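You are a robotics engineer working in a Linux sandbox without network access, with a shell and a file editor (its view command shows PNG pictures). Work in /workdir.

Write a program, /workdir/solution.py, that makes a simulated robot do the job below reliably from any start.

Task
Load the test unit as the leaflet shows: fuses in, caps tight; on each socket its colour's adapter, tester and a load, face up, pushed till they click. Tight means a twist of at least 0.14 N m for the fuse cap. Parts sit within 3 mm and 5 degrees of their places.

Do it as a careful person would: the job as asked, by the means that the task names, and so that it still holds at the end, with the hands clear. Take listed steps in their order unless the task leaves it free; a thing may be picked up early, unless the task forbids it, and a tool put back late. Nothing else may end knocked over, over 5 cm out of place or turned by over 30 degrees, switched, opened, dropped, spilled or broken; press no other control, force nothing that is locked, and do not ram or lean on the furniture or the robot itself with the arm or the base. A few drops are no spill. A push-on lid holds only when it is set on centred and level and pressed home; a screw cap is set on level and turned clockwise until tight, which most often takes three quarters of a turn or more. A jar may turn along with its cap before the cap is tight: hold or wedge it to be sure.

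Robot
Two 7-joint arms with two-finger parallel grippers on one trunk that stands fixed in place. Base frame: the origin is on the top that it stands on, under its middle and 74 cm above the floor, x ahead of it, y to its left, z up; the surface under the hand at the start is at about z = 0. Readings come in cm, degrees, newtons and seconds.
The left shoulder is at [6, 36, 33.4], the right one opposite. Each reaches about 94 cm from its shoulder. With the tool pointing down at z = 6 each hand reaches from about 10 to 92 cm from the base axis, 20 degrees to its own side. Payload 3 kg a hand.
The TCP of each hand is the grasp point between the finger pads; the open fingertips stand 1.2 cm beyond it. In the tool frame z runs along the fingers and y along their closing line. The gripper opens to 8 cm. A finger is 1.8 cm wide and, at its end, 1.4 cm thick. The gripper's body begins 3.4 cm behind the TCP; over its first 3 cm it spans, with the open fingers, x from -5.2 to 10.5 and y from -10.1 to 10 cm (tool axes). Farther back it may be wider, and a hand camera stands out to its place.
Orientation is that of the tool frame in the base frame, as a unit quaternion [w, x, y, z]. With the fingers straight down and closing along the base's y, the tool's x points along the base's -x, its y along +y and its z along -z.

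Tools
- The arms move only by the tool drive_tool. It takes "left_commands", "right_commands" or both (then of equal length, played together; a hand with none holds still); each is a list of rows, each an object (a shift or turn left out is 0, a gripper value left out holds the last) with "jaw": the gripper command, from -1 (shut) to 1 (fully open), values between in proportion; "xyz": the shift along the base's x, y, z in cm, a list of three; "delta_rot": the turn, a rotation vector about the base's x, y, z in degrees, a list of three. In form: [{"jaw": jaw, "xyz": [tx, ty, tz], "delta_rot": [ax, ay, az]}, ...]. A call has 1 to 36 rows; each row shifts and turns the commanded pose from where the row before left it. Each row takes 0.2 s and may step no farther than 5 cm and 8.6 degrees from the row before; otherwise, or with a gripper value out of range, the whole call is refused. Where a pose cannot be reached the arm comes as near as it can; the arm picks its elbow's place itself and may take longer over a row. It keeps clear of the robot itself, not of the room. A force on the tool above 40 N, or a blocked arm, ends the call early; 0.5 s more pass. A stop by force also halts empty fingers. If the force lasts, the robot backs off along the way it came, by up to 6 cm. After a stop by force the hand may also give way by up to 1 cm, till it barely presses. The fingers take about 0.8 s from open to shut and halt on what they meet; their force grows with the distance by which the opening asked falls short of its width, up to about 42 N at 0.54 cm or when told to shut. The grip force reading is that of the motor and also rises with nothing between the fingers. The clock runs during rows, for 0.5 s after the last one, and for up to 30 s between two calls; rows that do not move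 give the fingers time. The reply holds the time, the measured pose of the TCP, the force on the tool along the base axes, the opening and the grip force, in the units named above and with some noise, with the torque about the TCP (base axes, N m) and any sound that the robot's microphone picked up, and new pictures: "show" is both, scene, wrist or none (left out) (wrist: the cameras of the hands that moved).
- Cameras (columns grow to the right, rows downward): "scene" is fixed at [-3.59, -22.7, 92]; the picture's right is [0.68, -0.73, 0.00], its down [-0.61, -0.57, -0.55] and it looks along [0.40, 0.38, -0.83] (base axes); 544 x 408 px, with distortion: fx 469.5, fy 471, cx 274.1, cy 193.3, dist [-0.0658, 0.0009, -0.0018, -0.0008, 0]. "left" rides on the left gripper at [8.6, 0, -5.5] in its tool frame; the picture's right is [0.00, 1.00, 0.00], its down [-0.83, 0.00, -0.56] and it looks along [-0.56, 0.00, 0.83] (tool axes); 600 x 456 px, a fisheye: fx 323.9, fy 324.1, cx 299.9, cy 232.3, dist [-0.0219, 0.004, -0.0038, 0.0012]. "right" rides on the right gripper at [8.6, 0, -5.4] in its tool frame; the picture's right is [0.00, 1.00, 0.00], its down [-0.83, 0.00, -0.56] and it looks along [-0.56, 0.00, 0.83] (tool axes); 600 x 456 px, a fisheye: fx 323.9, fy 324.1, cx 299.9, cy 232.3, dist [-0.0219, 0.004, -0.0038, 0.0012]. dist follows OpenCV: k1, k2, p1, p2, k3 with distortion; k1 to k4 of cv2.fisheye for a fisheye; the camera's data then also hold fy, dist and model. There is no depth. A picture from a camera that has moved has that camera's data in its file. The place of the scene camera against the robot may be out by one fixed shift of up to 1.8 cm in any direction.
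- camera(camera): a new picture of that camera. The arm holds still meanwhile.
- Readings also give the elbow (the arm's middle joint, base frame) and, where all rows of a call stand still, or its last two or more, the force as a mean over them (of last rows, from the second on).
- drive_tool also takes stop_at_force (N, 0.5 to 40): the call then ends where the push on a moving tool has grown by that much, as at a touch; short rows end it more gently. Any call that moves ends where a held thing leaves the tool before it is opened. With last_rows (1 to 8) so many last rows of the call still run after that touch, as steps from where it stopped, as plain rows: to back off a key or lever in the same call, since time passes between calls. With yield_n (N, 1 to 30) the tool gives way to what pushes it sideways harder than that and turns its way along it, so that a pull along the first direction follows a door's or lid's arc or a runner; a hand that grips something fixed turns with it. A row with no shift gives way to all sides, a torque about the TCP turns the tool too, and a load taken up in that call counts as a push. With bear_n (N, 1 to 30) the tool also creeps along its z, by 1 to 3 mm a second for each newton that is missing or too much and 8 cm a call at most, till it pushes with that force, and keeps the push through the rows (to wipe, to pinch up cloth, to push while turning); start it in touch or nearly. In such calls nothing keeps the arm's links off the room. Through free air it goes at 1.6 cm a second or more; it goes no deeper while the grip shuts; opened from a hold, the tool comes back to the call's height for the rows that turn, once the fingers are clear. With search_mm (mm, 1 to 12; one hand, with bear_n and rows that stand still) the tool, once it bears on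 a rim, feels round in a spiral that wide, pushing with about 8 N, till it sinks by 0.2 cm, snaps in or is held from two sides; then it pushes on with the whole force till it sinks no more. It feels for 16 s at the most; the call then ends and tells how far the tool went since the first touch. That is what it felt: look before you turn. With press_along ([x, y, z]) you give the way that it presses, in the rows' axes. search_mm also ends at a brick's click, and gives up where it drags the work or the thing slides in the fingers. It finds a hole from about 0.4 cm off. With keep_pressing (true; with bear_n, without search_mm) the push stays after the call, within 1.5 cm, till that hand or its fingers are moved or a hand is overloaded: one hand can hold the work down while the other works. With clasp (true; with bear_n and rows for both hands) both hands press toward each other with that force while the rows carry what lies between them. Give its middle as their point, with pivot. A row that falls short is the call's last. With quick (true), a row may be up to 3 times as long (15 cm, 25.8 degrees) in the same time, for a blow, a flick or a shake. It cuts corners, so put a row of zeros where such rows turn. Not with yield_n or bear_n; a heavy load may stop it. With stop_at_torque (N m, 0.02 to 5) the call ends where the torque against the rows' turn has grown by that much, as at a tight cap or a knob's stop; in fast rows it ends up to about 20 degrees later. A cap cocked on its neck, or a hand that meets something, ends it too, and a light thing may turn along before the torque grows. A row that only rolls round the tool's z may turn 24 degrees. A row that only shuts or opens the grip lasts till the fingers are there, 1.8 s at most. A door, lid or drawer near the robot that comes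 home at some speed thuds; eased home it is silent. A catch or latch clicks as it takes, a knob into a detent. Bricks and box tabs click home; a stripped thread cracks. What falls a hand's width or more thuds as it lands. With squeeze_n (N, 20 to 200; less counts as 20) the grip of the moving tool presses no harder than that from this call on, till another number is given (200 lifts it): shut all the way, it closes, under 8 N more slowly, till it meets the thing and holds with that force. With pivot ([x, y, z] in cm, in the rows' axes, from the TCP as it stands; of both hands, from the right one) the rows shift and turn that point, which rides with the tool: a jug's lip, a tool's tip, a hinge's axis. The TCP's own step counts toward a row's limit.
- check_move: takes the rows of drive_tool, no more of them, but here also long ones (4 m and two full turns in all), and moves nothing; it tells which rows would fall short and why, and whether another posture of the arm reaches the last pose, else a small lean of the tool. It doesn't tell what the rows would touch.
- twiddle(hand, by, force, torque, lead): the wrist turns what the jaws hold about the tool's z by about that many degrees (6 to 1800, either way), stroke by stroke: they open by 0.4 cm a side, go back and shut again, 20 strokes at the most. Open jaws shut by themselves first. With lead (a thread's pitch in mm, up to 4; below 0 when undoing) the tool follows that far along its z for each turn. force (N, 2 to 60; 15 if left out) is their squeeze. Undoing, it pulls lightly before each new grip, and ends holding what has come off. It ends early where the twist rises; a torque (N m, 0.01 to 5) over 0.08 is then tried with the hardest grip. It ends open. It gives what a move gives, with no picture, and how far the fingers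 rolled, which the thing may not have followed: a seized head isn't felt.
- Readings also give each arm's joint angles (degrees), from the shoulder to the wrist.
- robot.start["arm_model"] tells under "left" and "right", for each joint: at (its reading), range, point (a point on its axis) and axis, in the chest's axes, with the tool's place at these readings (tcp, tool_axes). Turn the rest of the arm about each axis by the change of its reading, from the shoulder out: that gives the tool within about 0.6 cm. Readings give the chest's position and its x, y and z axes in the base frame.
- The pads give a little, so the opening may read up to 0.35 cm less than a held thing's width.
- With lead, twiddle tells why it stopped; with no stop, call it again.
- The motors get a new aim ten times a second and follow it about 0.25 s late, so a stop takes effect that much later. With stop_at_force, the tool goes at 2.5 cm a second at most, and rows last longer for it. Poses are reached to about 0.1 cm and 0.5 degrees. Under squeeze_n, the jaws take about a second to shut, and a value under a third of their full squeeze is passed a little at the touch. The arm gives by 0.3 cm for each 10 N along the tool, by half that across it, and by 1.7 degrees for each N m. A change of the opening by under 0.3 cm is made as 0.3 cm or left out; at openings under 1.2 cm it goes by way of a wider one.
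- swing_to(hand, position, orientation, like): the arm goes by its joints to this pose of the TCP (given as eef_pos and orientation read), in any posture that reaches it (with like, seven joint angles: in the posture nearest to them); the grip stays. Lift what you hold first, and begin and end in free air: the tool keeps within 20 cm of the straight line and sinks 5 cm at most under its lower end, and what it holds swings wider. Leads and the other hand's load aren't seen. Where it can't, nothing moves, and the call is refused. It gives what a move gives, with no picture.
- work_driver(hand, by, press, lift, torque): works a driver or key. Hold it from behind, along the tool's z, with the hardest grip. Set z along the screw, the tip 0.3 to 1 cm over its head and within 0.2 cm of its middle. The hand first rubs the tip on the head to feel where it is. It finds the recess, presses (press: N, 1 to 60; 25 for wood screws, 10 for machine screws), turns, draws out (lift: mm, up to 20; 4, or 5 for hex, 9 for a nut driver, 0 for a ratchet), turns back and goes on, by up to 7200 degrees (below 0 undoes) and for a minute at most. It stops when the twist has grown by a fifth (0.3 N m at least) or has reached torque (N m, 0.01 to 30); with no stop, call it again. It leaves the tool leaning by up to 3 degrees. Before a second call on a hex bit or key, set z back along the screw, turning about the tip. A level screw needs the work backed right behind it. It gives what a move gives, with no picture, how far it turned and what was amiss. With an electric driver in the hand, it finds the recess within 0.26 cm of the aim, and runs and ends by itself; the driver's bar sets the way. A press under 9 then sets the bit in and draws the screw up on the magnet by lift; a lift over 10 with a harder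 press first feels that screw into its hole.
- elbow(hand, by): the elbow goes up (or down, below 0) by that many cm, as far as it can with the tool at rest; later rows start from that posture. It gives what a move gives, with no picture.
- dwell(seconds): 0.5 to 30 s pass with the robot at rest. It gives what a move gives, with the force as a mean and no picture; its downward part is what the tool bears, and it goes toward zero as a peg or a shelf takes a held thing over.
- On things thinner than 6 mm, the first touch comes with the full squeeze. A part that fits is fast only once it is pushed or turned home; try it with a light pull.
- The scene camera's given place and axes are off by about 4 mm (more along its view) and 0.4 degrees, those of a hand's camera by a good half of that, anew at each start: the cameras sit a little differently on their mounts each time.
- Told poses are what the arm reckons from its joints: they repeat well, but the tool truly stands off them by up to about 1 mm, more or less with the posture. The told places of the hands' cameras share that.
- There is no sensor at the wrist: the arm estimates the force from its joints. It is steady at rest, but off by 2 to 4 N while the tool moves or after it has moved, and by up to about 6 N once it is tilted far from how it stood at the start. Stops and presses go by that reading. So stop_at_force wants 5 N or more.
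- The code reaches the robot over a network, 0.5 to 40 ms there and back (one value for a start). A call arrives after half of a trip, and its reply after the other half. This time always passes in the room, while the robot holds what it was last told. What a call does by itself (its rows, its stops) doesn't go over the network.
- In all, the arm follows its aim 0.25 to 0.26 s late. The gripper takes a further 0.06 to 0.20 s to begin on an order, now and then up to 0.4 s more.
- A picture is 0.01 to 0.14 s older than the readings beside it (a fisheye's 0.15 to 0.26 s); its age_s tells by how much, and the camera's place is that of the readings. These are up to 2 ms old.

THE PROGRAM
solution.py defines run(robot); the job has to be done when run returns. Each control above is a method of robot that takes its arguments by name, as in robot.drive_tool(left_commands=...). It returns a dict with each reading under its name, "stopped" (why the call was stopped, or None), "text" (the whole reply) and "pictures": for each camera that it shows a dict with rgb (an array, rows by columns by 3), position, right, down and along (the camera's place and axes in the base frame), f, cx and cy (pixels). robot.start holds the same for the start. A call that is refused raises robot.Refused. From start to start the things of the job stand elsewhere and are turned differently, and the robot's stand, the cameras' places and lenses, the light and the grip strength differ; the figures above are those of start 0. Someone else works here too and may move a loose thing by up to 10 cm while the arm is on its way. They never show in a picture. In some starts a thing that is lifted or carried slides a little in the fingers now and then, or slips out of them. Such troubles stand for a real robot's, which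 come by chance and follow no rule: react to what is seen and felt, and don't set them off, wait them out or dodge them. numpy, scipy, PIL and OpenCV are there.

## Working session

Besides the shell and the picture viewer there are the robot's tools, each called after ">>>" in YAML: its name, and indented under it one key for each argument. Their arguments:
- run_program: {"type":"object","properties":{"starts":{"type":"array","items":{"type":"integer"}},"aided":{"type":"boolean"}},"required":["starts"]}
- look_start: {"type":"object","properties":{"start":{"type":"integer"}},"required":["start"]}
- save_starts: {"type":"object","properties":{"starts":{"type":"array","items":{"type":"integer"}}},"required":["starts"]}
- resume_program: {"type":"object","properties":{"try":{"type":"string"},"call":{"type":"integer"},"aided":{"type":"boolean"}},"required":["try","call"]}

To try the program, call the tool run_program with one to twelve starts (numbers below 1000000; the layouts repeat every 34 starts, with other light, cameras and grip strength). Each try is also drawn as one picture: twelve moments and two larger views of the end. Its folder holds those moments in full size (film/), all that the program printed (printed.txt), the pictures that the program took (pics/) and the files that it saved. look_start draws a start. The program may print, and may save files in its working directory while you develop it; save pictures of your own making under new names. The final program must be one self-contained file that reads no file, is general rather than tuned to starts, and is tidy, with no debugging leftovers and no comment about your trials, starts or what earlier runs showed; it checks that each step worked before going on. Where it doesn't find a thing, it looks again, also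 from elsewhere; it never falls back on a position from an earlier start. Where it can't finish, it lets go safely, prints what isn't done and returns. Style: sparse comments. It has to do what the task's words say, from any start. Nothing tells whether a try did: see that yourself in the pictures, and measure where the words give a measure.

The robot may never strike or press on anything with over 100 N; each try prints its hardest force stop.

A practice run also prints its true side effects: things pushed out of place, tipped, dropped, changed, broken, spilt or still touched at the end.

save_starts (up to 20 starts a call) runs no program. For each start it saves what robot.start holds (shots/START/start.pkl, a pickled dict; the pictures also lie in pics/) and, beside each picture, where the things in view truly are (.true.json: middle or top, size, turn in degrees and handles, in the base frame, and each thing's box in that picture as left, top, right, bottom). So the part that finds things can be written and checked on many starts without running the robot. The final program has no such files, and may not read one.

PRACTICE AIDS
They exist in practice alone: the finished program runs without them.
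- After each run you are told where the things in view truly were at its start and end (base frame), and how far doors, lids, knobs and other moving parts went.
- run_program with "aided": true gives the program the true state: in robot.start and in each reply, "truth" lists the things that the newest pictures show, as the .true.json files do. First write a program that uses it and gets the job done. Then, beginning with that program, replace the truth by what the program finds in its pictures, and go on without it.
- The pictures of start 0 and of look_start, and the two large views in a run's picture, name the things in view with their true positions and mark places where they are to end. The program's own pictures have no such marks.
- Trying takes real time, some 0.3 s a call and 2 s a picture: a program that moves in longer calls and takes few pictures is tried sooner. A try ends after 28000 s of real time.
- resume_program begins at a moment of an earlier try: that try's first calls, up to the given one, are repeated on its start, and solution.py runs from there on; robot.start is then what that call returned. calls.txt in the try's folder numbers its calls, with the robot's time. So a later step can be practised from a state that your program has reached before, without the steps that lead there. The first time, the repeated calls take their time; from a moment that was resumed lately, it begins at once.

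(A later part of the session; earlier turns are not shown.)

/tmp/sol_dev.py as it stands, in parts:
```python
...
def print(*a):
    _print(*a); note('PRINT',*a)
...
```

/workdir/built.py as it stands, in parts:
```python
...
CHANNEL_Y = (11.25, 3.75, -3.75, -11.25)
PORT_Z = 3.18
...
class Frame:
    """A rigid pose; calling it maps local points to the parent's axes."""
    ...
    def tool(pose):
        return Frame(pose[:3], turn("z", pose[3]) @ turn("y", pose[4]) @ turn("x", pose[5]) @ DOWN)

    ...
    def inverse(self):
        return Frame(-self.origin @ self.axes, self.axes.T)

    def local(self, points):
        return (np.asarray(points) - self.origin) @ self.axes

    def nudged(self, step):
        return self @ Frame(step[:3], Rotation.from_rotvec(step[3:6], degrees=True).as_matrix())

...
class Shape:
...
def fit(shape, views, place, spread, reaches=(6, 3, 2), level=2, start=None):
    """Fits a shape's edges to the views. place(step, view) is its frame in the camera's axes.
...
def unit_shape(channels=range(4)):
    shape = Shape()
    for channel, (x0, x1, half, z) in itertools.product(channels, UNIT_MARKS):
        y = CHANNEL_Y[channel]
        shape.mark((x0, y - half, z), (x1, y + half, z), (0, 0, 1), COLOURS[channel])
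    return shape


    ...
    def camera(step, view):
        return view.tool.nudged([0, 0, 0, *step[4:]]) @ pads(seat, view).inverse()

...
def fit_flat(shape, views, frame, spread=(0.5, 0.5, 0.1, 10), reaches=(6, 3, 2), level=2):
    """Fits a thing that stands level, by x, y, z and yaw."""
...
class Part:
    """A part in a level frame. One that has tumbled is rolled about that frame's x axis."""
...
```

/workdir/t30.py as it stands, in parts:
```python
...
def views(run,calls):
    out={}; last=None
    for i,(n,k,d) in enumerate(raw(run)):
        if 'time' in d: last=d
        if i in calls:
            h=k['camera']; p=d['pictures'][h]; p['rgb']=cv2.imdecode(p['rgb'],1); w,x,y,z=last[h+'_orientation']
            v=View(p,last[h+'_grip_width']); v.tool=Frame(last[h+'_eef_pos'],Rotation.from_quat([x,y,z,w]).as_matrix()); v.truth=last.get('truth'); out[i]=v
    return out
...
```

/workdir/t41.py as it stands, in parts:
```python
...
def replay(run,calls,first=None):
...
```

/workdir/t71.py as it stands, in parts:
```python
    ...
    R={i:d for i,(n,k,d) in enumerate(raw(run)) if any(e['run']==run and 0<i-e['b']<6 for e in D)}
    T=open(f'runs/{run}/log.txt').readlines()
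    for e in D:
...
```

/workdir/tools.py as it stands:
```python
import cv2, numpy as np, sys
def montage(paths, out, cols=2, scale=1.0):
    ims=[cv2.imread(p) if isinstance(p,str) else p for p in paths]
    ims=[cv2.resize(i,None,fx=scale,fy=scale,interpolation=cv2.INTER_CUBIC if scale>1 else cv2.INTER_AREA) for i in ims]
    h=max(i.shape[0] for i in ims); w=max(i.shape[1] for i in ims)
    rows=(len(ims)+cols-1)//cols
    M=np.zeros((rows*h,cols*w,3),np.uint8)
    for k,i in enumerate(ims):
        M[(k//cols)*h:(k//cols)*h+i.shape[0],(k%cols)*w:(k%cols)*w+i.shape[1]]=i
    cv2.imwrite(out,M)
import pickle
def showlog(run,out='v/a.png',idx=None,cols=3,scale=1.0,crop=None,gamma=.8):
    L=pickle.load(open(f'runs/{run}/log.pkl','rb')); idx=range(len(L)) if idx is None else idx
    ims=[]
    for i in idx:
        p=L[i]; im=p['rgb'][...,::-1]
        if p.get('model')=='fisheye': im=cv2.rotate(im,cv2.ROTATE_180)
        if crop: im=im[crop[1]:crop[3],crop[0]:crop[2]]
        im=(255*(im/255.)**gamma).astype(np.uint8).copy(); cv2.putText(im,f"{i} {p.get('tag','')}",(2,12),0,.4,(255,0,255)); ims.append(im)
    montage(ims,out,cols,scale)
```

```bash
cd /workdir && cat > t76.py <<'E'
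from t52 import *
import os
out=[]
for run in sorted(os.path.basename(p) for p in glob.glob('runs/04[235]_start*')):
    T=open(f'runs/{run}/log.txt').readlines(); C={}
    for i,l in enumerate(T):
        if ' seen ' in l and '[' in l:
            p=[x for x in T[:i] if ' pick ' in x][-1]
            if ' load ' in p: C[int(l.split()[0])]=l.split(' ',3)[3].strip()
    arms,u,m,_=replay(run,(0,40))
    for i,v in views(run,set(C)).items():
        v.camera=v.told@m; v.rgb=np.float16(v.rgb); y=v.tool.origin[1]
        t=[t for t in v.truth or [] if t['name'][:4]=='load' and abs(t['centre'][1]-y)<1.2 and t['centre'][2]>2]
        ch=int(np.argmin(abs(np.array(CHANNEL_Y)-u.local(v.tool.origin)[1])))
        out.append((run,i,u,ch,v,t and (t[0]['centre'],t[0]['tilt']),C[i]))
pickle.dump(out,open('det/insp.pkl','wb')); print(len(out))
E
time python3 t76.py
cat > t77.py <<'E'
from ld import *
R=[]
for run,i,u,ch,v,t,txt in pickle.load(open('det/insp.pkl','rb')):
    v.rgb=np.float32(v.rgb)
    seen,sup=fit_flat(unit_shape(range(max(0,ch-1),min(4,ch+2))),[v],u,(0.15,0.15,0.1,0.3),(8,4,3,2))
    home=seen@Frame((-10.55,CHANNEL_Y[ch],PORT_Z)); p=Part('load',None,home)
    def place(step,view): return view.camera.inverse()@home.nudged((step[0],step[1],0,0,0,step[2]))@Frame((7,0,0)).nudged((0,0,0,0,step[3],0))@Frame((-7,0,0))
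    s,q=max((fit(p.shape,[v],place,(.4,.1,1,2),(10,6,4,3,2),2,(0,0,0,a)) for a in(0,-4)),key=lambda r:r[1])
    R.append((t and t[0][2],t and t[1],s[0],s[3]*.15,q,run,i,txt))
for z in sorted({r[0] for r in R if r[0]}):
    S=np.array([r[2:5] for r in R if r[0]==z]); print(z,len(S),np.percentile(S,[0,10,50,90,100],axis=0).T.round(2).tolist())
for r in R:
    if r[4]<.6 or r[3]<-.3 or (r[0] and r[0]<2.95): print(r[0],r[1],np.array(r[2:5]),*r[5:])
E
python3 t77.py
```

```text
145
2.4 1 [[0.13, 0.13, 0.13, 0.13, 0.13], [-0.38, -0.38, -0.38, -0.38, -0.38], [0.39, 0.39, 0.39, 0.39, 0.39]]
2.9 3 [[-0.3, -0.29, -0.24, -0.2, -0.19], [-0.35, -0.3, -0.09, -0.02, 0.0], [0.92, 0.93, 0.98, 0.99, 0.99]]
3.0 19 [[-0.32, -0.28, -0.23, -0.09, 0.15], [-0.19, -0.18, -0.11, 0.04, 0.12], [0.65, 0.72, 0.88, 0.99, 1.0]]
3.1 77 [[-0.3, -0.27, -0.23, -0.19, -0.14], [-0.34, -0.07, 0.02, 0.1, 0.15], [0.56, 0.77, 0.9, 0.99, 1.0]]
3.2 8 [[-0.26, -0.25, -0.21, -0.2, -0.19], [0.01, 0.02, 0.07, 0.14, 0.21], [0.8, 0.85, 0.91, 1.0, 1.0]]
3.1 90 [-0.18 -0.34  0.6 ] 042_start57 801 0.66 [-0.09 -0.05 0.02]
2.9 92 [-0.24 -0.09  0.98] 042_start58 713 0.98 [-0.26 0 -0.01]
2.9 93 [-0.19 -0.35  0.92] 043_start81 858 0.72 [-0.01 -0.05 -0.02]
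3.1 90 [-0.24 -0.22  0.56] 043_start82 714 0.60 [-0.15 -0 0.01]
2.9 92 [-0.3   0.    0.99] 045_start85 1021 0.99 [-0.3 0.05 -0]
[] [] [-0.38 -0.3   0.62] 045_start89 903 0.56 [-0.5 -0.06 -0.02]
[] [] [-0.31 -0.75  0.85] 045_start89 913 0.54 [-0.27 0.05 -0.01]
[] [] [-0.2  -0.37  0.59] 045_start93 743 0.37 [-0.2 -0.01 -0.01]
2.4 99 [ 0.13 -0.38  0.39] 045_start93 804 0.30 [0.17 -0.01 -0.01]
real	1m58.351s
user	1m54.991s
sys	0m3.307s
```

```bash
cd /workdir && ls && wc -l src/*.py && cat src/p_job.py
```

```text
__pycache__
a.txt
b.txt
ba.pkl
ba.py
base.py
base2.py
built.py
cal.pkl
det
devtail.py
dist.py
e1.py
e2.py
e3.py
e4.py
e5.py
e6.py
e7.py
e8.py
ed.py
fa.npy
fb.npy
fitunit.py
full.py
ik2.py
kin.py
kin2.py
ld.py
lg.py
lst.py
m2.py
meas.py
mk.py
p1.py
p2.py
p3.py
pics
runs
shots
solution.py
src
src_v1
src_v2
src_v3
src_v4
src_v5
start0
t1.py
t10.py
t11.py
t12.py
t13.py
t14.py
t15.py
t16.py
t17.py
t18.py
t19.py
t2.py
t20.py
t21.py
t22.py
t23.py
t24.py
t25.py
t26.py
t27.py
t28.py
t29.py
t3.py
t30.py
t31.py
t32.py
t33.py
t34.py
t35.py
t36.py
t37.py
t38.py
t39.py
t4.py
t40.py
t41.py
t42.py
t43.py
t44.py
t45.py
t46.py
t47.py
t48.py
t49.py
t5.py
t50.py
t51.py
t52.py
t53.py
t54.py
t55.py
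t56.py
t57.py
t58.py
t59.py
t6.py
t60.py
t61.py
t62.py
t63.py
t64.py
t65.py
t66.py
t67.py
t68.py
t69.py
t6c.py
t7.py
t70.py
t71.py
t72.py
t73.py
t74.py
t75.py
t76.py
t77.py
t8.py
t9.py
tools.py
unitfit.pkl
v
vis.py
   93 src/a_head.py
  134 src/b_view.py
  161 src/c_shape.py
  213 src/d_parts.py
  114 src/e_room.py
  138 src/m_arm.py
  198 src/n_plan.py
  564 src/p_job.py
 1615 total
# Camera places in the unit's frame, with the hand's yaw and pitch.
SURVEY = [(-5, -30, 32, 30, 20), (-22, -28, 32, 15, 24), (-22, -9, 32, 0, 24), (-5, -14, 27, 65, 12),
          (-5, -6, 32, 0, 20), (-5, 14, 27, -65, 12), (-22, 9, 32, 0, 24), (-22, 28, 32, -15, 24),
          (-5, 30, 32, -30, 20)]
NEAR_SURVEY = [(-26, y, 27, -y, 48) for y in (28, 14, 0, -14, -28)]
LOW_SURVEY = [(x, y, 24, 0, 15) for x in (-18, -3) for y in (-34, -17, 0, 17, 34)]
SURVEY_SHIFTS = ((0, 0, 0), (2, 5, 1), (-3, -5, 1))
RESTS_ON = {"cap": "fuse", "tester": "adapter", "load": "tester"}
SAG = {"adapter": 0.07, "tester": 0.14, "load": 0.2}
CAP_TRAVEL = 0.47
TRIES = 5
# Where a plug feels for its port, sideways and up from where the port was seen.
PROBES = [(0, 0)] + [(radius * math.sin(math.radians(angle)), radius * math.cos(math.radians(angle)))
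                     for radius, first in ((0.14, 0), (0.25, 30), (0.29, 0)) for angle in range(first, 360, 60)]


class Job:
    def __init__(self, robot):
        self.robot, self.arms = robot, [Arm(robot, side) for side in ("left", "right")]
        self.arm = self.room = self.plan = self.held = self.hold = self.source = self.as_taken = None
        self.surveys, self.stale, self.gripping, self.doubted, self.done = 0, False, False, [], set()
        self.fallen, self.target = set(), np.zeros(6)

    def check_grip(self):
        if self.held and ("left the tool" in (self.arm.reply["stopped"] or "") or self.arm.read("grip_width") < 0.5):
            lost, self.held, self.stale = self.held, None, True
            self.fallen.add(lost.kind)
            note("LOST", lost, self.room.unit.local(self.arm.frame.origin))  #DBG
            raise Failed(f"the {lost} slipped out")

    def check(self, stopped):
        """Whether a touch that was asked for ended the move. Any other stop is a failure."""
        self.check_grip()
        if stopped and "asked" not in stopped:
            raise Failed(f"the arm stopped: {stopped[:60]}")
        return bool(stopped)

    def go(self, *poses, **options):
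        return self.check(self.arm.move(*poses, **options))

    def travel(self, goal, **options):
        """Goes over all that stands on the table to a pose, and tells whether the arm got there."""
        points = hand_points(8.0 if options.get("opening") == 8 else 5.0)[::2]
        if self.held:
            points = np.vstack([points, Frame.tool(self.hold).local(self.held.points)])
        self.check(self.arm.unwind())
        for _ in range(3):
            way = self.plan.route(goal, points) if self.plan else self.arm.arc(self.arm.pose, goal)
            stopped = self.arm.move(*way, **options)
            self.check(None if stopped == "out of reach" else stopped)
            self.check(self.arm.unwind())
            if not stopped:
                return True
        return False

    def get_above(self, pose, **options):
        """Goes to where the hand comes down from, and tells whether it can go on to the pose."""
        self.target = pose
        if self.travel(hover(pose), **options) and self.arm.can_follow(descent(pose)[1:]):
            return True
        note("unreachable", pose)  #DBG
        self.plan.avoid.append(pose)
        return False

    def come_down(self, pose, force):
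        stopped = self.arm.move(pose, stop_at_force=force, rest=1)
        self.check_grip()
        if stopped and np.linalg.norm(self.arm.frame.origin - pose[:3]) > 0.3:
            self.stale |= stopped != "out of reach"
            raise Failed("something is in the hand's way")

    def rise(self):
        if self.arm.pose[2] < CARRY - 1:
            self.go(*descent(self.arm.pose)[1::-1])

    def shut(self, squeeze):
        self.gripping = True
        self.check(self.arm.send([{"jaw": -1}], squeeze_n=squeeze))
        return self.arm.read("grip_width")

    def let_go(self, by=1.0):
        self.held, self.gripping = None, False
        self.check(self.arm.send([{"jaw": min(8, self.arm.read("grip_width") + by) / 4 - 1}]))

    def glimpse_unit(self):
        views = [View(picture) for picture in self.robot.start["pictures"].values()]
        for bearing in (40, 15, -10, 60):
            score, unit = max((find_unit([view]) for view in views), key=lambda found: found[0])
            note("unit", score, unit and unit.origin)  #DBG
            if score > 0.35:
                return unit
            for arm in self.arms:
                arm.stand_by(bearing, 20)
            views = [View(self.robot.camera(camera="scene")["pictures"]["scene"])] + [arm.look() for arm in self.arms]
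        raise Failed("the test unit was not found")

    def locate(self):
        """Takes the arm that is nearest to the unit, parks the other and measures the unit and the camera."""
        unit, support = self.glimpse_unit(), 0
        self.arm, idle = sorted(self.arms, key=lambda arm: np.linalg.norm(arm.shoulder - unit.origin))
        idle.stand_by(35)
        self.arm.stand_by()
        while support < 0.5 - 0.03 * self.surveys:
            if self.surveys > len(SURVEY_SHIFTS):
                raise Failed("the test unit could not be measured")
            views = self.look_round(unit, SURVEY)
            unit = find_unit(views)[1] or unit
            found, mount, support = calibrate(views, unit)
            note("cal", found.origin, found.yaw, support)  #DBG
        for view in views:
            view.camera = view.told @ mount
        self.arm.mount, self.room = mount, Room(found, self.arms)
        self.plan = Planner(self.arm, self.room)
        self.take_stock(views)

    def look_from(self, poses):
        return [self.arm.look() for pose in poses
                if self.arm.reaches(pose) and (not self.room or self.room.is_clear(pose))
                and self.travel(pose, opening=8, rest=1)]

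    def look_round(self, unit, places):
        poses, shift = [], SURVEY_SHIFTS[self.surveys % len(SURVEY_SHIFTS)]
        self.surveys += 1
        for *place, yaw, pitch in places:
            angles = unit.yaw + yaw, pitch, 0
            poses.append(np.r_[unit(np.add(place, shift)) - Frame.tool((0, 0, 0, *angles))(CAMERA_IN_TOOL), angles])
        views = self.look_from(poses)
        if len(views) < 3 and places is SURVEY:
            raise Failed("the table could not be looked over")
        return views

    def take_stock(self, views=()):
        """Finds the parts that are not fitted yet; where some are missing or unsure, it looks from more places."""
        room = self.room
        for places in ([] if views else SURVEY, NEAR_SURVEY, LOW_SURVEY):
            views = [*views, *self.look_round(room.unit, places)]
            wanted = collections.Counter(
                (kind, COLOURS[channel] if kind in ("adapter", "tester") else None)
                for kind in KINDS for channel in range(4) if (kind, channel) not in room.fitted)
            corners = room.unit.origin[:2] + ((-46, -48), (22, 48))
            found = [part for kind, colour in wanted for roll in (ROLLS[kind] if kind in self.fallen else (0,))
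                     for part in find_parts(views, kind, colour, roll, *corners)]
            for part in found:  # far off, many a strip looks like a lying fuse
                part.score -= 0.003 * np.linalg.norm(part.middle - room.unit.origin) * (part.roll and not part.nose)
            room.loose = []
            for part in sorted(found, key=self.belief, reverse=True):
                if part.score > 0.52 and wanted[part.kind, part.colour] and room.has_place_for(part):
                    wanted[part.kind, part.colour] -= 1
                    room.loose.append(part.settled(room.unit.yaw))
                    if part.nose and part.kind in self.fallen:
                        part.roll = likelier_roll(views, part)
            room.map_clutter(views)
            self.stale = False
            note("stock", len(room.loose), dict(+wanted), [f"{p} {p.roll} {p.score:.2f}" for p in room.loose if p.roll] or "", [f"{p} {p.score:.2f} {room.unit.local(p.middle).round()[:2]}" for p in sorted(room.loose, key=self.belief)[:1]])  #DBG
            if not wanted.total() and all(self.belief(part) > 0.58 for part in room.loose):
                return
        self.fallen |= {kind for kind, _ in +wanted}

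    def doubts(self, part):
        """How often a part that was thought to lie here could not be seen or reached."""
        return sum(np.linalg.norm(part.middle - place) < 0.7 for place in self.doubted)

    def belief(self, part):
        return part.score - 0.1 * self.doubts(part)

    def doubt(self, part, why):
        self.doubted.append(part.middle)
        self.stale = True
        raise Failed(why)

    def look_closer(self, part):
        x, y, _ = part.middle - self.arm.shoulder
        poses = [np.r_[part.middle, math.degrees(math.atan2(y, x)) + yaw, pitch, 0]
                 for pitch, yaw in ((45, -30), (45, 30), (10, 30), (10, -30))]
        views = self.look_from([raised(hover(pose), 1) for pose in poses])
        if views:
            self.measure(part, views, (0.5, 0.5, 0.1, 4))

    def measure(self, part, views, spread):
        """Corrects the place of a loose part, and tells whether it was seen there."""
        starts = [(0, 0, 0)] + [(-0.6, 0, 0), (0.6, 0, 0), (0, -0.5, 0), (0, 0.5, 0)] * bool(part.nose)
        fits = [fit_flat(part.shape, views, part.frame @ Frame(start), spread, (12, 7, 4, 3, 2)) for start in starts]
        frame, support = max(fits, key=lambda found: found[1] + 0.15 * (found is fits[0]))
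        note("low", len(views), support, part.frame.local(frame.origin), frame.yaw - part.frame.yaw)  #DBG
        if support > 0.42:
            part.frame = Frame(frame.origin, part.frame.axes) if part.upright else frame
        return support > 0.42

    def reach_for(self, part, home):
        """Brings the open fingers over a loose part and looks at it. Returns the grip, if it lies as thought."""
        grip = self.plan.grip(part, home, 45)
        if not grip:
            self.doubt(part, f"no room to take the {part}")
        pose, roll = tool_at(part.frame, grip.hold), part.roll
        note("pick", part, self.room.unit.local(part.middle)[:2], grip.cost, grip.hold, grip.opening, grip.direct, roll)  #DBG
        if not self.get_above(pose, opening=grip.opening):
            return None
        self.come_down(above(pose, LOOK_HEIGHT), 12)
        views = [self.arm.look()]
        seen = self.measure(part, views, (0.3, 0.3, 0.07, 3))
        if not seen and not self.doubts(part):
            self.doubt(part, f"the {part} is not where it was")
        if part.nose: note("face", shows_face(views, part, 0))  #DBG
        if part.nose and part.kind in self.fallen and not roll % 180:
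            part.roll = likelier_roll(views, part)
        if part.nose and not seen and part.score < 0.7:  # it may lean on something, so it is first laid flat
            grip = grip._replace(direct=False)
        return grip if part.roll == roll else self.rise()

    def pick(self, part, home):
        """Takes a loose part, and tells whether it can be fitted as it is held."""
        if not self.plan.grip(part, home, 10):
            self.look_closer(part)
            x, y, _ = self.room.unit.local(part.middle)
            if part.kind == "fuse" and part.upright and x > -0.5 and abs(y) < 11 and not self.plan.grip(part, home, 18):
                self.rake(x, y)
        for _ in range(10):
            grip = self.reach_for(part, home)
            if grip:
                break
        else:
            self.doubt(part, f"the {part} is out of reach")
        pose = tool_at(part.frame, grip.hold)
        self.arm.move(above(pose, LOOK_HEIGHT - 0.3))
        self.come_down(pose, 9)
        ready = self.take(part, grip.hold, grip.opening) and grip.direct and not part.roll
        self.room.loose.remove(part)
        self.as_taken = self.arm.look() if part.nose and ready and home else None
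        self.rise()
        if part.roll and grip.direct:
            self.roll_over()
        return ready

    def roll_over(self):
        """Reckons the held part as rolled; the hand leans over for that on its way to put it down."""
        part, (*place, yaw, pitch, _) = self.held, self.hold
        by, lean = swing(yaw, pitch), 80 if part.nose else 90  # a plug drops the rest of the way
        part.roll, pitch = wrap(part.roll + by), pitch - lean * np.sign(pitch)
        x, y, z = turn("x", lean * np.sign(by)) @ place
        self.hold = np.array([x, y, max(z, part.size[0][2] + 0.15 + hand_depth(8.0, pitch, 0)), yaw, pitch, 0])

    def rake(self, x, y):
        """Draws a fuse out from between two sockets by its top, with a finger in the gap on each side of one."""
        middle = min(CHANNEL_Y, key=lambda middle: abs(middle - y))
        top, out = (tool_at(self.room.unit, (min(x, 0.7) - by, middle, 5.0, 0, 0, 0)) for by in (0, 3))
        if self.get_above(top, opening=6.1):
            self.come_down(raised(top, 2), 9)
            self.come_down(raised(top, 0.3), 7)
            self.feel(raised(top, -0.2), 5)
            self.go(raised(out, self.arm.pose[2] - top[2]), step=0.4, bear_n=6)
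        self.stale = True
        self.fallen.add("fuse")
        raise Failed("the fuse had to be drawn out from between the sockets")

    def take(self, part, hold, opening):
        """Shuts the fingers on a part, and tells whether they hold it square across."""
        frame = Frame.flat(*part.frame.origin, self.arm.pose[3]) if part.upright else part.frame
        x, y, z = frame.local(self.arm.frame.origin)
        x -= 0.09 * (part.kind == "fuse" and part.upright)  # it looks nearer than it is
        yaw = 0 if part.upright else 90 * round(hold[3] / 90)
        width, least = self.shut(200 if part.nose else 30), 2 * part.size[1][1 if part.nose else 0]
        note("shut", width, x, z)  #DBG
        if not least - 0.35 < width < opening - 0.2:
            self.stale = True
            self.fallen.add(part.kind)
            self.let_go(opening - width)
            raise Failed(f"the {part} was missed")
        self.held, self.hold = part, np.array([x, y if abs(yaw) == 90 else part.centre[1], z, yaw, hold[4], 0])
        self.source = self.arm.pose, frame, part.roll
        return width < least + 0.25

    def put_down(self, home):
        """Stands the held part on a free place, from where it can be taken for its home, or else where it was."""
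        part, opening = self.held, round(min(8, self.arm.read("grip_width") + 1.2), 1)
        for _ in range(4):
            spot = self.plan.spot(part, self.hold, opening, home)
            pose = spot and tool_at(spot, self.hold)
            if spot and self.get_above(pose, rest=1):
                break
        else:
            pose, spot, part.roll = self.source
            note("put back")  #DBG
            if not self.get_above(pose, rest=1):
                raise Failed(f"no free place for the {part}")
            self.plan.avoid.append(pose)
        note("put", part, self.room.unit.local(spot.origin)[:2], spot.yaw)  #DBG
        self.go(above(pose, LOOK_HEIGHT), raised(pose, 1.2))
        self.go(raised(pose, -0.1), step=0.2, stop_at_force=6)
        self.let_go(1.2)
        part.frame = spot
        self.room.loose.append(part)
        self.rise()

    def has_slid(self, view):
        """Whether the held plug lies elsewhere in the hand's picture than when it was taken."""
        if not self.as_taken:
            return False
        body = view.tool(Frame.tool(self.hold).local(skin(*self.held.size, 0.8)))
        mask = cv2.fillConvexPoly(np.zeros_like(view.free), cv2.convexHull(np.int32(view.pixel(body))), 1)
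        mask = cv2.erode(mask & (view.free == 2), np.ones((7, 7)))[30:-30, 30:-30]
        now, before = (np.dstack([cv2.Sobel(np.log(one.rgb + 25).sum(2), -1, *order) for order in ((1, 0), (0, 1))])
                       for one in (view, self.as_taken))
        now, before = (slope / np.sqrt((slope ** 2).sum(2, keepdims=True) + 1) for slope in (now, before))
        match = cv2.matchTemplate(now, before[30:-30, 30:-30] * mask[..., None], cv2.TM_CCORR)
        shift = np.subtract(np.unravel_index(match.argmax(), match.shape), 30)
        note("hand", shift, match.max() / ((before[30:-30, 30:-30] ** 2).sum(2) * mask).sum())  #DBG
        return np.hypot(*shift) > 3.2

    def sight(self, kind, channel, mark, pitch):
        """Looks down at a point of a channel. Returns the view and the part's home as this view shows it."""
        unit, height = self.room.unit, 12.5 if KINDS[kind].nose else 16
        x, _, z = Frame.tool((0, 0, height, 0, pitch, 0))(CAMERA_IN_TOOL)
        x = min(5.5, mark - x - (z - 5) * math.tan(math.radians(27 - pitch)))
        if not self.travel(tool_at(unit, (x, CHANNEL_Y[channel], height, 0, pitch, 0)), rest=1):
            raise Failed("the channel is out of reach")
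        view, near = self.arm.look(), range(max(0, channel - 1), min(4, channel + 2))
        seen, support = fit_flat(unit_shape(near), [view], unit, (0.15, 0.15, 0.1, 0.3), (8, 4, 3, 2))
        shift = unit.inverse() @ self.plan.home(kind, channel)
        note("sight", support, (unit @ shift).local((seen @ shift).origin), seen.yaw - unit.yaw)  #DBG
        return view, (seen if support > 0.4 else unit) @ shift

    def aim(self, part, channel):
        """Looks at the held part's home from close by. Returns the view and where the part has to go in."""
        below = self.room.fitted.get((RESTS_ON.get(part.kind), channel)) if part.nose else None
        mark = self.room.unit.local(below.middle)[0] if below else 2 if part.nose else 4.2
        view, part.frame = self.sight(part.kind, channel, mark, self.hold[4])
        if below:
            port = Frame((below.size[0][0], 0, 0))
            expected = part.frame @ port.inverse()
            seen, support = fit_flat(below.shape, [view], expected, (0.15, 0.1, 0.04, 1), (8, 4, 3, 2))
            note("below", support, part.frame.local((seen @ port).origin), seen.yaw - part.frame.yaw)  #DBG
            if support > 0.4:
                return view, seen @ port
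        return view, part.frame

    def approach(self, pose):
        self.go(raised(pose, self.arm.pose[2] - pose[2]), raised(pose, 2.5))
        self.come_down(pose, 10)

    def lower_in(self, part, home):
        """Stands the held fuse in its holder or the cap on it, and tells whether it went in."""
        depth, end, rim = (2.3, 0.55, 1.2) if part.kind == "fuse" else (1.8, -0.15, 0.45)
        goal = tool_at(home, self.hold)
        self.approach(raised(goal, depth + 0.6))
        self.go(raised(goal, depth + 0.3), rest=1)
        self.feel(raised(goal, end), 7)
        note("at", part, home.local(self.arm.frame.origin) - self.hold[:3])  #DBG
        if self.arm.frame.origin[2] > goal[2] + rim:
            self.bear(6, (0, 0, -1), search_mm=4)
            note("search", home.local(self.arm.frame.origin) - self.hold[:3], self.arm.reply.get("heard"))  #DBG
        if self.arm.frame.origin[2] > goal[2] + rim:  # a cap that the thread has taken resists a light pull
            self.feel(raised(goal, depth + 0.6), 12)
            note("pull", home.local(self.arm.frame.origin) - self.hold[:3])  #DBG
        return self.arm.frame.origin[2] < goal[2] + depth - 0.6

    def plug_in(self, part, home):
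        """Feels for the port and pushes the held plug home. Where it doesn't click, it is drawn out again."""
        mouth, clicks = home @ Frame((-part.nose, 0, -0.03 if part.kind == "load" else 0.06)), self.arm.clicks

        def at(*place):
            return tool_at(mouth @ Frame(place), self.hold)

        def place():
            return mouth.local(self.arm.frame.origin) - self.hold[:3]

        self.approach(at(-0.6, 0, 0))
        for probe in PROBES:
            self.go(at(-0.3, *probe), rest=1)
            self.feel(at(0.8, *probe), 9)
            note("probe", part, probe, place(), self.arm.reply.get("heard"))  #DBG
            if place()[0] > 0.28:
                break
        else:
            self.go(at(-0.6, 0, 0))
            return False
        for force in (25, 30):
            self.bear(force, home.axes[:, 0])
            note("at", part, place() - (part.nose, 0, 0), self.arm.reply.get("heard"))  #DBG
            if self.arm.clicks > clicks:
                self.straighten(part)
                return True
        self.feel(at(-0.6, *place()[1:]), 12)
        note("pull", place())  #DBG
        return place()[0] > 0.28

    def straighten(self, part):
        """Plugs have play and stay as they are left, so the push is eased and the held one is brought into line."""
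        x = part.frame.local(self.arm.frame.origin)[0] - self.hold[0]
        self.go(tool_at(part.frame @ Frame((x - 0.3, 0, SAG[part.kind])), self.hold), rest=1)

    def feel(self, pose, force):
        """Goes slowly toward a pose until the force is met."""
        self.arm.move(pose, step=0.2, stop_at_force=force)
        self.check_grip()

    def bear(self, force, way, **options):
        self.arm.send([{}] * (1 if options else 8), bear_n=force, press_along=np.array(way).tolist(), **options)
        self.check_grip()

    def bring(self, part, channel):
        """Sets a part in. One that is not held as it has to be is put down and taken anew."""
        home = self.plan.home(part.kind, channel)
        for in_the_way in (self.plan.blockers, self.plan.crowding):
            for other in in_the_way(part, home):
                note("away", other)  #DBG
                self.pick(other, None)
                self.put_down(None)
        for _ in range(6):
            if self.pick(part, home):
                view, port = self.aim(part, channel)
                if not self.has_slid(view) and (self.plug_in if part.nose else self.lower_in)(part, port):
                    self.room.fitted[part.kind, channel] = part
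                    return self.let_go()
                self.plan.avoid.append(self.target)
                self.rise()
            self.put_down(home)
        raise Failed(f"the {part} does not go in")

    def screw(self, home):
        """Turns the cap clockwise, stroke by stroke, until it holds against several strokes running."""
        middle, twists = tool_at(home, (0, 0, 2.25, 0, 0, 0)), collections.deque([0] * 4, 4)
        self.go(middle)
        for stroke in range(40):
            self.go(middle + (0, 0, 0, 38, 0, 0), spin=20)
            self.shut(40)
            end = middle - (0, 0, 0, 34 - 10 * (stroke % 3), 0, 0)  # the twist varies over the knurls
            self.check(self.arm.send(self.arm.rows([end], spin=13) + [{"delta_rot": [0, 0, -by]} for by in (3, 2, 1)]))
            twist = self.arm.read("moment")[2]
            self.let_go()
            twists.append(twist - self.arm.read("moment")[2])
            trace.append("%.2f" % twists[-1])  #DBG
            if np.mean(twists) > 0.17:
                note("screw", " ".join(trace)); trace.clear()  #DBG
                return self.go(middle, spin=20)
        note("screw", " ".join(trace)); trace.clear()  #DBG
        raise Failed("the cap does not get tight")

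    def inspect(self, part, channel):
        """Whether a part that was set in is seen to be all the way home. If it is gone, it counts as loose again."""
        self.rise()
        mark = self.room.unit.local(self.plan.home(part.kind, channel)(part.centre))[0]
        view, home = self.sight(part.kind, channel, mark, np.clip(self.arm.pose[4], 0, 25))
        if part.kind == "fuse":
            end, panel = (view.sample(view.rgb, view.pixel(home(np.insert(circle(radius), 2, z, 1)))).mean()
                          for radius, z in ((0.25, 3.8), (1.8, 1.65)))
            there = seated = end > 1.3 * panel
            note("seen", end, panel)  #DBG
        else:
            home = home @ Frame((0, 0, 0 if part.nose else -CAP_TRAVEL))
            spread = (0.4, 0.1, 0.05, 1) if part.nose else (0.03, 0.05, 0.4, 1)
            part.frame, support = fit_flat(part.shape, [view], home, spread, (10, 6, 4, 3, 2))
            x, _, z = home.local(part.frame.origin)
            there, seated = support > 0.35, x > -0.48 if part.nose else z < 0.17
            note("seen", support, home.local(part.frame.origin))  #DBG
        if not there:
            del self.room.fitted[part.kind, channel]
            self.stale = True
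            raise Failed(f"the {part} is not in its place")
        return seated

    def take_again(self, part, frame):
        """Brings the open fingers down round a part that is set in."""
        hold, opening = np.array([*part.grip, 0, 0, 0]), 2 * part.size[1][1] + 1.2
        pose = tool_at(frame, hold)
        if not self.get_above(pose, opening=opening):
            raise Failed(f"the {part} is out of reach")
        self.come_down(above(pose, LOOK_HEIGHT), 12)
        self.come_down(pose, 9)
        return hold, opening

    def secure(self, part, channel, in_hand):
        """Screws a cap tight, and makes sure that a part is home."""
        home = part.frame if in_hand else self.plan.home(part.kind, channel)
        if part.kind == "cap":
            if not in_hand:
                self.inspect(part, channel)
                self.take_again(part, home)
            self.screw(home)
        if self.inspect(part, channel):
            return
        if part.nose:
            self.take(part, *self.take_again(part, part.frame))
            self.held = None
            self.bear(28, home.axes[:, 0])
            self.let_go()
        if not self.inspect(part, channel):
            raise Failed(f"the {part} is not all the way home")

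    def choose(self, kind, channels):
        """The part and the channel that are easiest to do next."""
        pairs = [(len(self.plan.blockers(part, self.plan.home(kind, channel))), channel, part)
                 for channel in channels for part in self.room.loose
                 if part.kind == kind and part.colour in (None, COLOURS[channel])]
        if not pairs:
            self.stale = True
            raise Failed(f"no {kind} was found")
        pairs.sort(key=lambda pair: pair[:2])
        for limit in (5, 15, 45):
            best = None
            for blockers, channel, part in pairs:
                grip = self.plan.grip(part, self.plan.home(kind, channel), limit - 3 * blockers)
                if grip:
                    best, limit = (part, channel), grip.cost + 3 * blockers - 0.5
            if best:
                return best
        return pairs[0][2], pairs[0][1]

    def fit_all(self, kind):
        fitted = self.room.fitted
        tries = {channel: 0 for channel in range(4) if kind not in RESTS_ON or (RESTS_ON[kind], channel) in self.done}
        while tries:
            channels = [channel for channel in tries if (kind, channel) in fitted]
            channels = channels or [channel for channel in tries if tries[channel] == min(tries.values())]
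            channel = channels[0]
            try:
                self.recover()
                new = (kind, channel) not in fitted
                if new:
                    part, channel = self.choose(kind, channels)
                    self.bring(part, channel)
                self.secure(fitted[kind, channel], channel, new)
                self.done.add((kind, channel))
                del tries[channel]
            except (Failed, self.robot.Refused) as why:
                print(f"{COLOURS[channel]} channel, {kind}: {why}")
                self.plan.avoid.append(self.target)
                tries[channel] += 1
                if tries[channel] == TRIES:
                    del tries[channel]

    def recover(self):
        """Gets the hand up and empty, and the list of loose parts up to date."""
        if self.gripping and not self.held:
            self.let_go()
        self.rise()
        if self.held:
            self.put_down(None)
        if self.stale:
            self.take_stock()

    def finish(self):
        """Leaves the hand empty and clear of the work."""
        for _ in range(3 if self.room else 0):
            try:
                self.stale = False
                self.recover()
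                if self.travel(tool_at(self.room.unit, (-5, 0, 30, 0, 0, 0))):
                    return
            except (Failed, self.robot.Refused) as why:
                print("Clearing the hand:", why)


def run(robot):
    job = Job(robot)
    try:
        job.locate()
        for kind in KINDS:
            job.fit_all(kind)
    except (Failed, robot.Refused) as why:
        print("Stopped:", why)
    job.finish()
    left = [f"{kind} of the {COLOURS[channel]} channel" for kind in KINDS for channel in range(4)
            if (kind, channel) not in job.done]
    print("Not done: " + ", ".join(left) if left else "The test unit is loaded.")
```

```bash
cd /workdir && cat src/m_arm.py && cat ed.py mk.py
```

```text
class Arm:
    """One arm. Rows are steps from the commanded pose, so that pose is kept here as `aim`."""

    def __init__(self, robot, side):
        self.robot, self.side, self.reply = robot, side, robot.start
        model = robot.start["arm_model"][side]
        self.shoulder = np.add(model["point"][0], robot.start["chest position"])
        low, high = model["range"][6]
        self.sense = np.sign(model["axis"][0][2])
        self.mid_roll, self.half_roll = -self.sense * (low + high) / 2, (high - low) / 2
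        self.aim, self.mount, self.clicks = self.frame, Frame(), 0

    def read(self, name):
        return self.reply[f"{self.side}_{name}"]

    @property
    def frame(self):
        w, x, y, z = self.read("orientation")
        return Frame(self.read("eef_pos"), Rotation.from_quat([x, y, z, w]).as_matrix())

    @property
    def pose(self):
        return np.r_[self.aim.origin, Rotation.from_matrix(self.aim.axes @ DOWN).as_euler("ZYX", degrees=True)]

    def look(self):
        picture = self.robot.camera(camera=self.side)["pictures"][self.side]
        view = View(picture, self.read("grip_width"), self.mount)
        view.tool = self.frame
        return view

    def polar(self, pose):
        """The pose with the wrist's radius and bearing from the shoulder for x and y, and the wrist's roll for yaw."""
        x, y, _ = Frame.tool(pose)((0, 0, -WRIST)) - self.shoulder
        bearing = math.degrees(math.atan2(y, x))
        return math.hypot(x, y), bearing, pose[2], wrap(pose[3] - bearing - self.mid_roll) + self.mid_roll, *pose[4:]

    def reaches(self, pose):
        """A quick estimate, from how far the forearm's end is from the shoulder and from the other arm."""
        tool = Frame.tool(pose)
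        span = tool((0, 0, -WRIST)) - self.shoulder
        along, roll = span @ tool.axes[:, 2], pose[3] - math.degrees(math.atan2(span[1], span[0]))
        distance = math.hypot(along, math.sqrt(max(0, span @ span - along ** 2)) - 8.8)
        apart = math.hypot(span[0], span[1] + 2 * self.shoulder[1])
        return 21.3 < distance < 70 and apart > 21 and abs(wrap(roll - self.mid_roll)) < self.half_roll - 10

    def foot_gap(self, pose):
        """How much farther the camera and the fingers are from the arm's own foot than they have to be."""
        points = Frame.tool(pose)([CAMERA_IN_TOOL, (0, 4.3, 0), (0, -4.3, 0)])
        least = np.r_[11.3, 11.9 - 1.6 * (3.2 - points[1:, 2]).clip(0)]
        foot = self.shoulder[:2] + (0.4, -0.7 * np.sign(self.shoulder[1]))
        return (np.linalg.norm(points[:, :2] - foot, axis=1) - least).min()

    def arc(self, start, goal):
        """Poses that take the wrist round the shoulder, which keeps it out of the arm's dead zone."""
        poses = []
        for radius, bearing, z, roll, *lean in np.linspace(self.polar(start), self.polar(goal), 25)[1:]:
            wrist = Frame.tool((*self.shoulder + radius * turn("z", bearing)[:, 0], bearing + roll, *lean))
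            poses.append(np.array([*wrist((0, 0, WRIST))[:2], z, bearing + roll, *lean]))
        return poses

    def rows(self, poses, step=4.8, spin=8.4):
        """Evenly filled rows along the polyline through the poses."""
        frames = [self.aim] + [Frame.tool(pose) for pose in poses]
        places = np.array([f.origin for f in frames])
        turns = Rotation.from_matrix([f.axes for f in frames])
        cost = np.maximum(np.linalg.norm(np.diff(places, axis=0), axis=1) / step,
                          np.degrees((turns[1:] * turns[:-1].inv()).magnitude()) / spin)
        clock = np.r_[0, np.cumsum(np.where(cost > 1.2, np.ceil(cost), cost + 1e-6))]
        ticks = np.linspace(0, clock[-1], int(np.ceil(clock[-1] - 1e-3)) + 1 + (clock[-1] <= 1e-3))
        places = np.transpose([np.interp(ticks, clock, c) for c in places.T])
        turns = Slerp(clock, turns)(ticks)
        steps = zip(np.diff(places, axis=0), (turns[1:] * turns[:-1].inv()).as_rotvec(degrees=True))
        return [{"xyz": shift.tolist(), "delta_rot": angles.tolist()} for shift, angles in steps]

    def can_follow(self, poses):
        rows = self.rows(poses, 15, 25)
        reply = self.robot.check_move(**{f"{self.side}_commands": rows[:36]})
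        return "every row is in reach" in reply["text"]

    def send(self, rows, **options):
        """Plays the rows and returns why they ended early, or None."""
        for first in range(0, len(rows), 36):
            start, chunk = self.aim, rows[first:first + 36]
            self.reply = self.robot.drive_tool(**{f"{self.side}_commands": chunk}, **options)
            self.clicks += "snap" in str(self.reply.get("heard"))
            for row in chunk:
                spin = Rotation.from_rotvec(row.get("delta_rot", (0, 0, 0)), degrees=True).as_matrix()
                self.aim = Frame(self.aim.origin + row.get("xyz", 0), spin @ self.aim.axes)
            stopped = self.reply["stopped"] or ("out of reach" if "out of reach" in self.reply["text"] else None)
            if stopped and "stop_at_force" in options and "now the measured" not in stopped:
                way = unit_vector(self.aim.origin - start.origin)
                self.aim = Frame(start.origin + way * ((self.frame.origin - start.origin) @ way), start.axes)
            elif stopped or "bear_n" in options:
                self.aim = self.frame
            if stopped:
                return stopped
        return None

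    def move(self, *poses, step=4.8, spin=8.4, opening=None, rest=0, **options):
        if spin > 8.4 and np.linalg.norm(self.aim.axes[:, 2] - Frame.tool(poses[-1]).axes[:, 2]) > 1e-4:
            spin = 8.4  # only a pure roll may be faster
        rows = self.rows(poses, step, spin) + [{}] * rest
        if opening is not None:
            rows[0]["jaw"] = opening / 4 - 1
        stopped = self.send(rows, **options)
        if rest and not stopped:  # at rest in free air, the reading shows how far the aim has drifted
            drift = self.aim.inverse() @ self.frame
            self.aim = self.aim.nudged(0.7 * np.r_[drift.origin, Rotation.from_matrix(drift.axes).as_rotvec(True)])
        return stopped

    def unwind(self):
        """Rows let the joints twist against each other; this brings them back to the plain posture."""
        joints = self.read("joint angles")
        if abs(joints[2]) < 28:
            return None
        _, bearing, _, roll, pitch, _ = self.polar(self.pose)
        x, y, z, w = Rotation.from_matrix(self.aim.axes).as_quat().tolist()
        wrist = (0, joints[5], -self.sense * roll) if abs(pitch) < 30 else joints[4:]
        like = np.array([self.sense * bearing, joints[1], 0, joints[3], *wrist])
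        try:
            self.reply = self.robot.swing_to(hand=self.side, position=self.aim.origin.tolist(),
                                             orientation=[w, x, y, z], like=like.tolist())
        except self.robot.Refused:
            return None
        if self.reply["stopped"]:
            self.aim = self.frame
        return self.reply["stopped"]

    def stand_by(self, bearing=None, pitch=0):
        """Draws the hand up and in; with a bearing, it then swings that far out to its own side."""
        radius, now, *_ = self.polar(self.pose)
        way = [np.r_[self.shoulder[:2] + min(radius, 42) * turn("z", now)[:2, 0], 35, 0, 0, 0]]
        if bearing is not None:
            place = self.shoulder[:2] + 36 * turn("z", bearing * np.sign(self.shoulder[1]))[:2, 0]
            way += self.arc(way[0], np.r_[place, 38, 0, pitch, 0])
        self.move(*way, rest=1)


def sub(f,a,b,n=1):
    s=open(f).read(); assert s.count(a)>=1,(f,a); assert n!=1 or s.count(a)==1,(f,a,s.count(a)); open(f,'w').write(s.replace(a,b))
def cut(f,a,b,new):
    s=open(f).read(); i=s.index(a); j=s.index(b,i); open(f,'w').write(s[:i]+new+s[j:])
H='src/a_head.py'; B='src/b_view.py'; C='src/c_shape.py'; D='src/d_parts.py'; E='src/e_room.py'; A='src/m_arm.py'; P='src/n_plan.py'; J='src/p_job.py'
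import sys,glob
src=''.join(open(f).read() for f in sorted(glob.glob('/workdir/src/*.py')))
if sys.argv[1]=='final': out=''.join(l for l in src.splitlines(True) if '#DBG' not in l).rstrip()+'\n'
else: out=src+open('/workdir/devtail.py').read()+'\n'+open('/workdir/'+sys.argv[1]).read()
open('/workdir/solution.py','w').write(out); compile(out,'solution.py','exec'); print(len(out.split('\n')),'lines')
```

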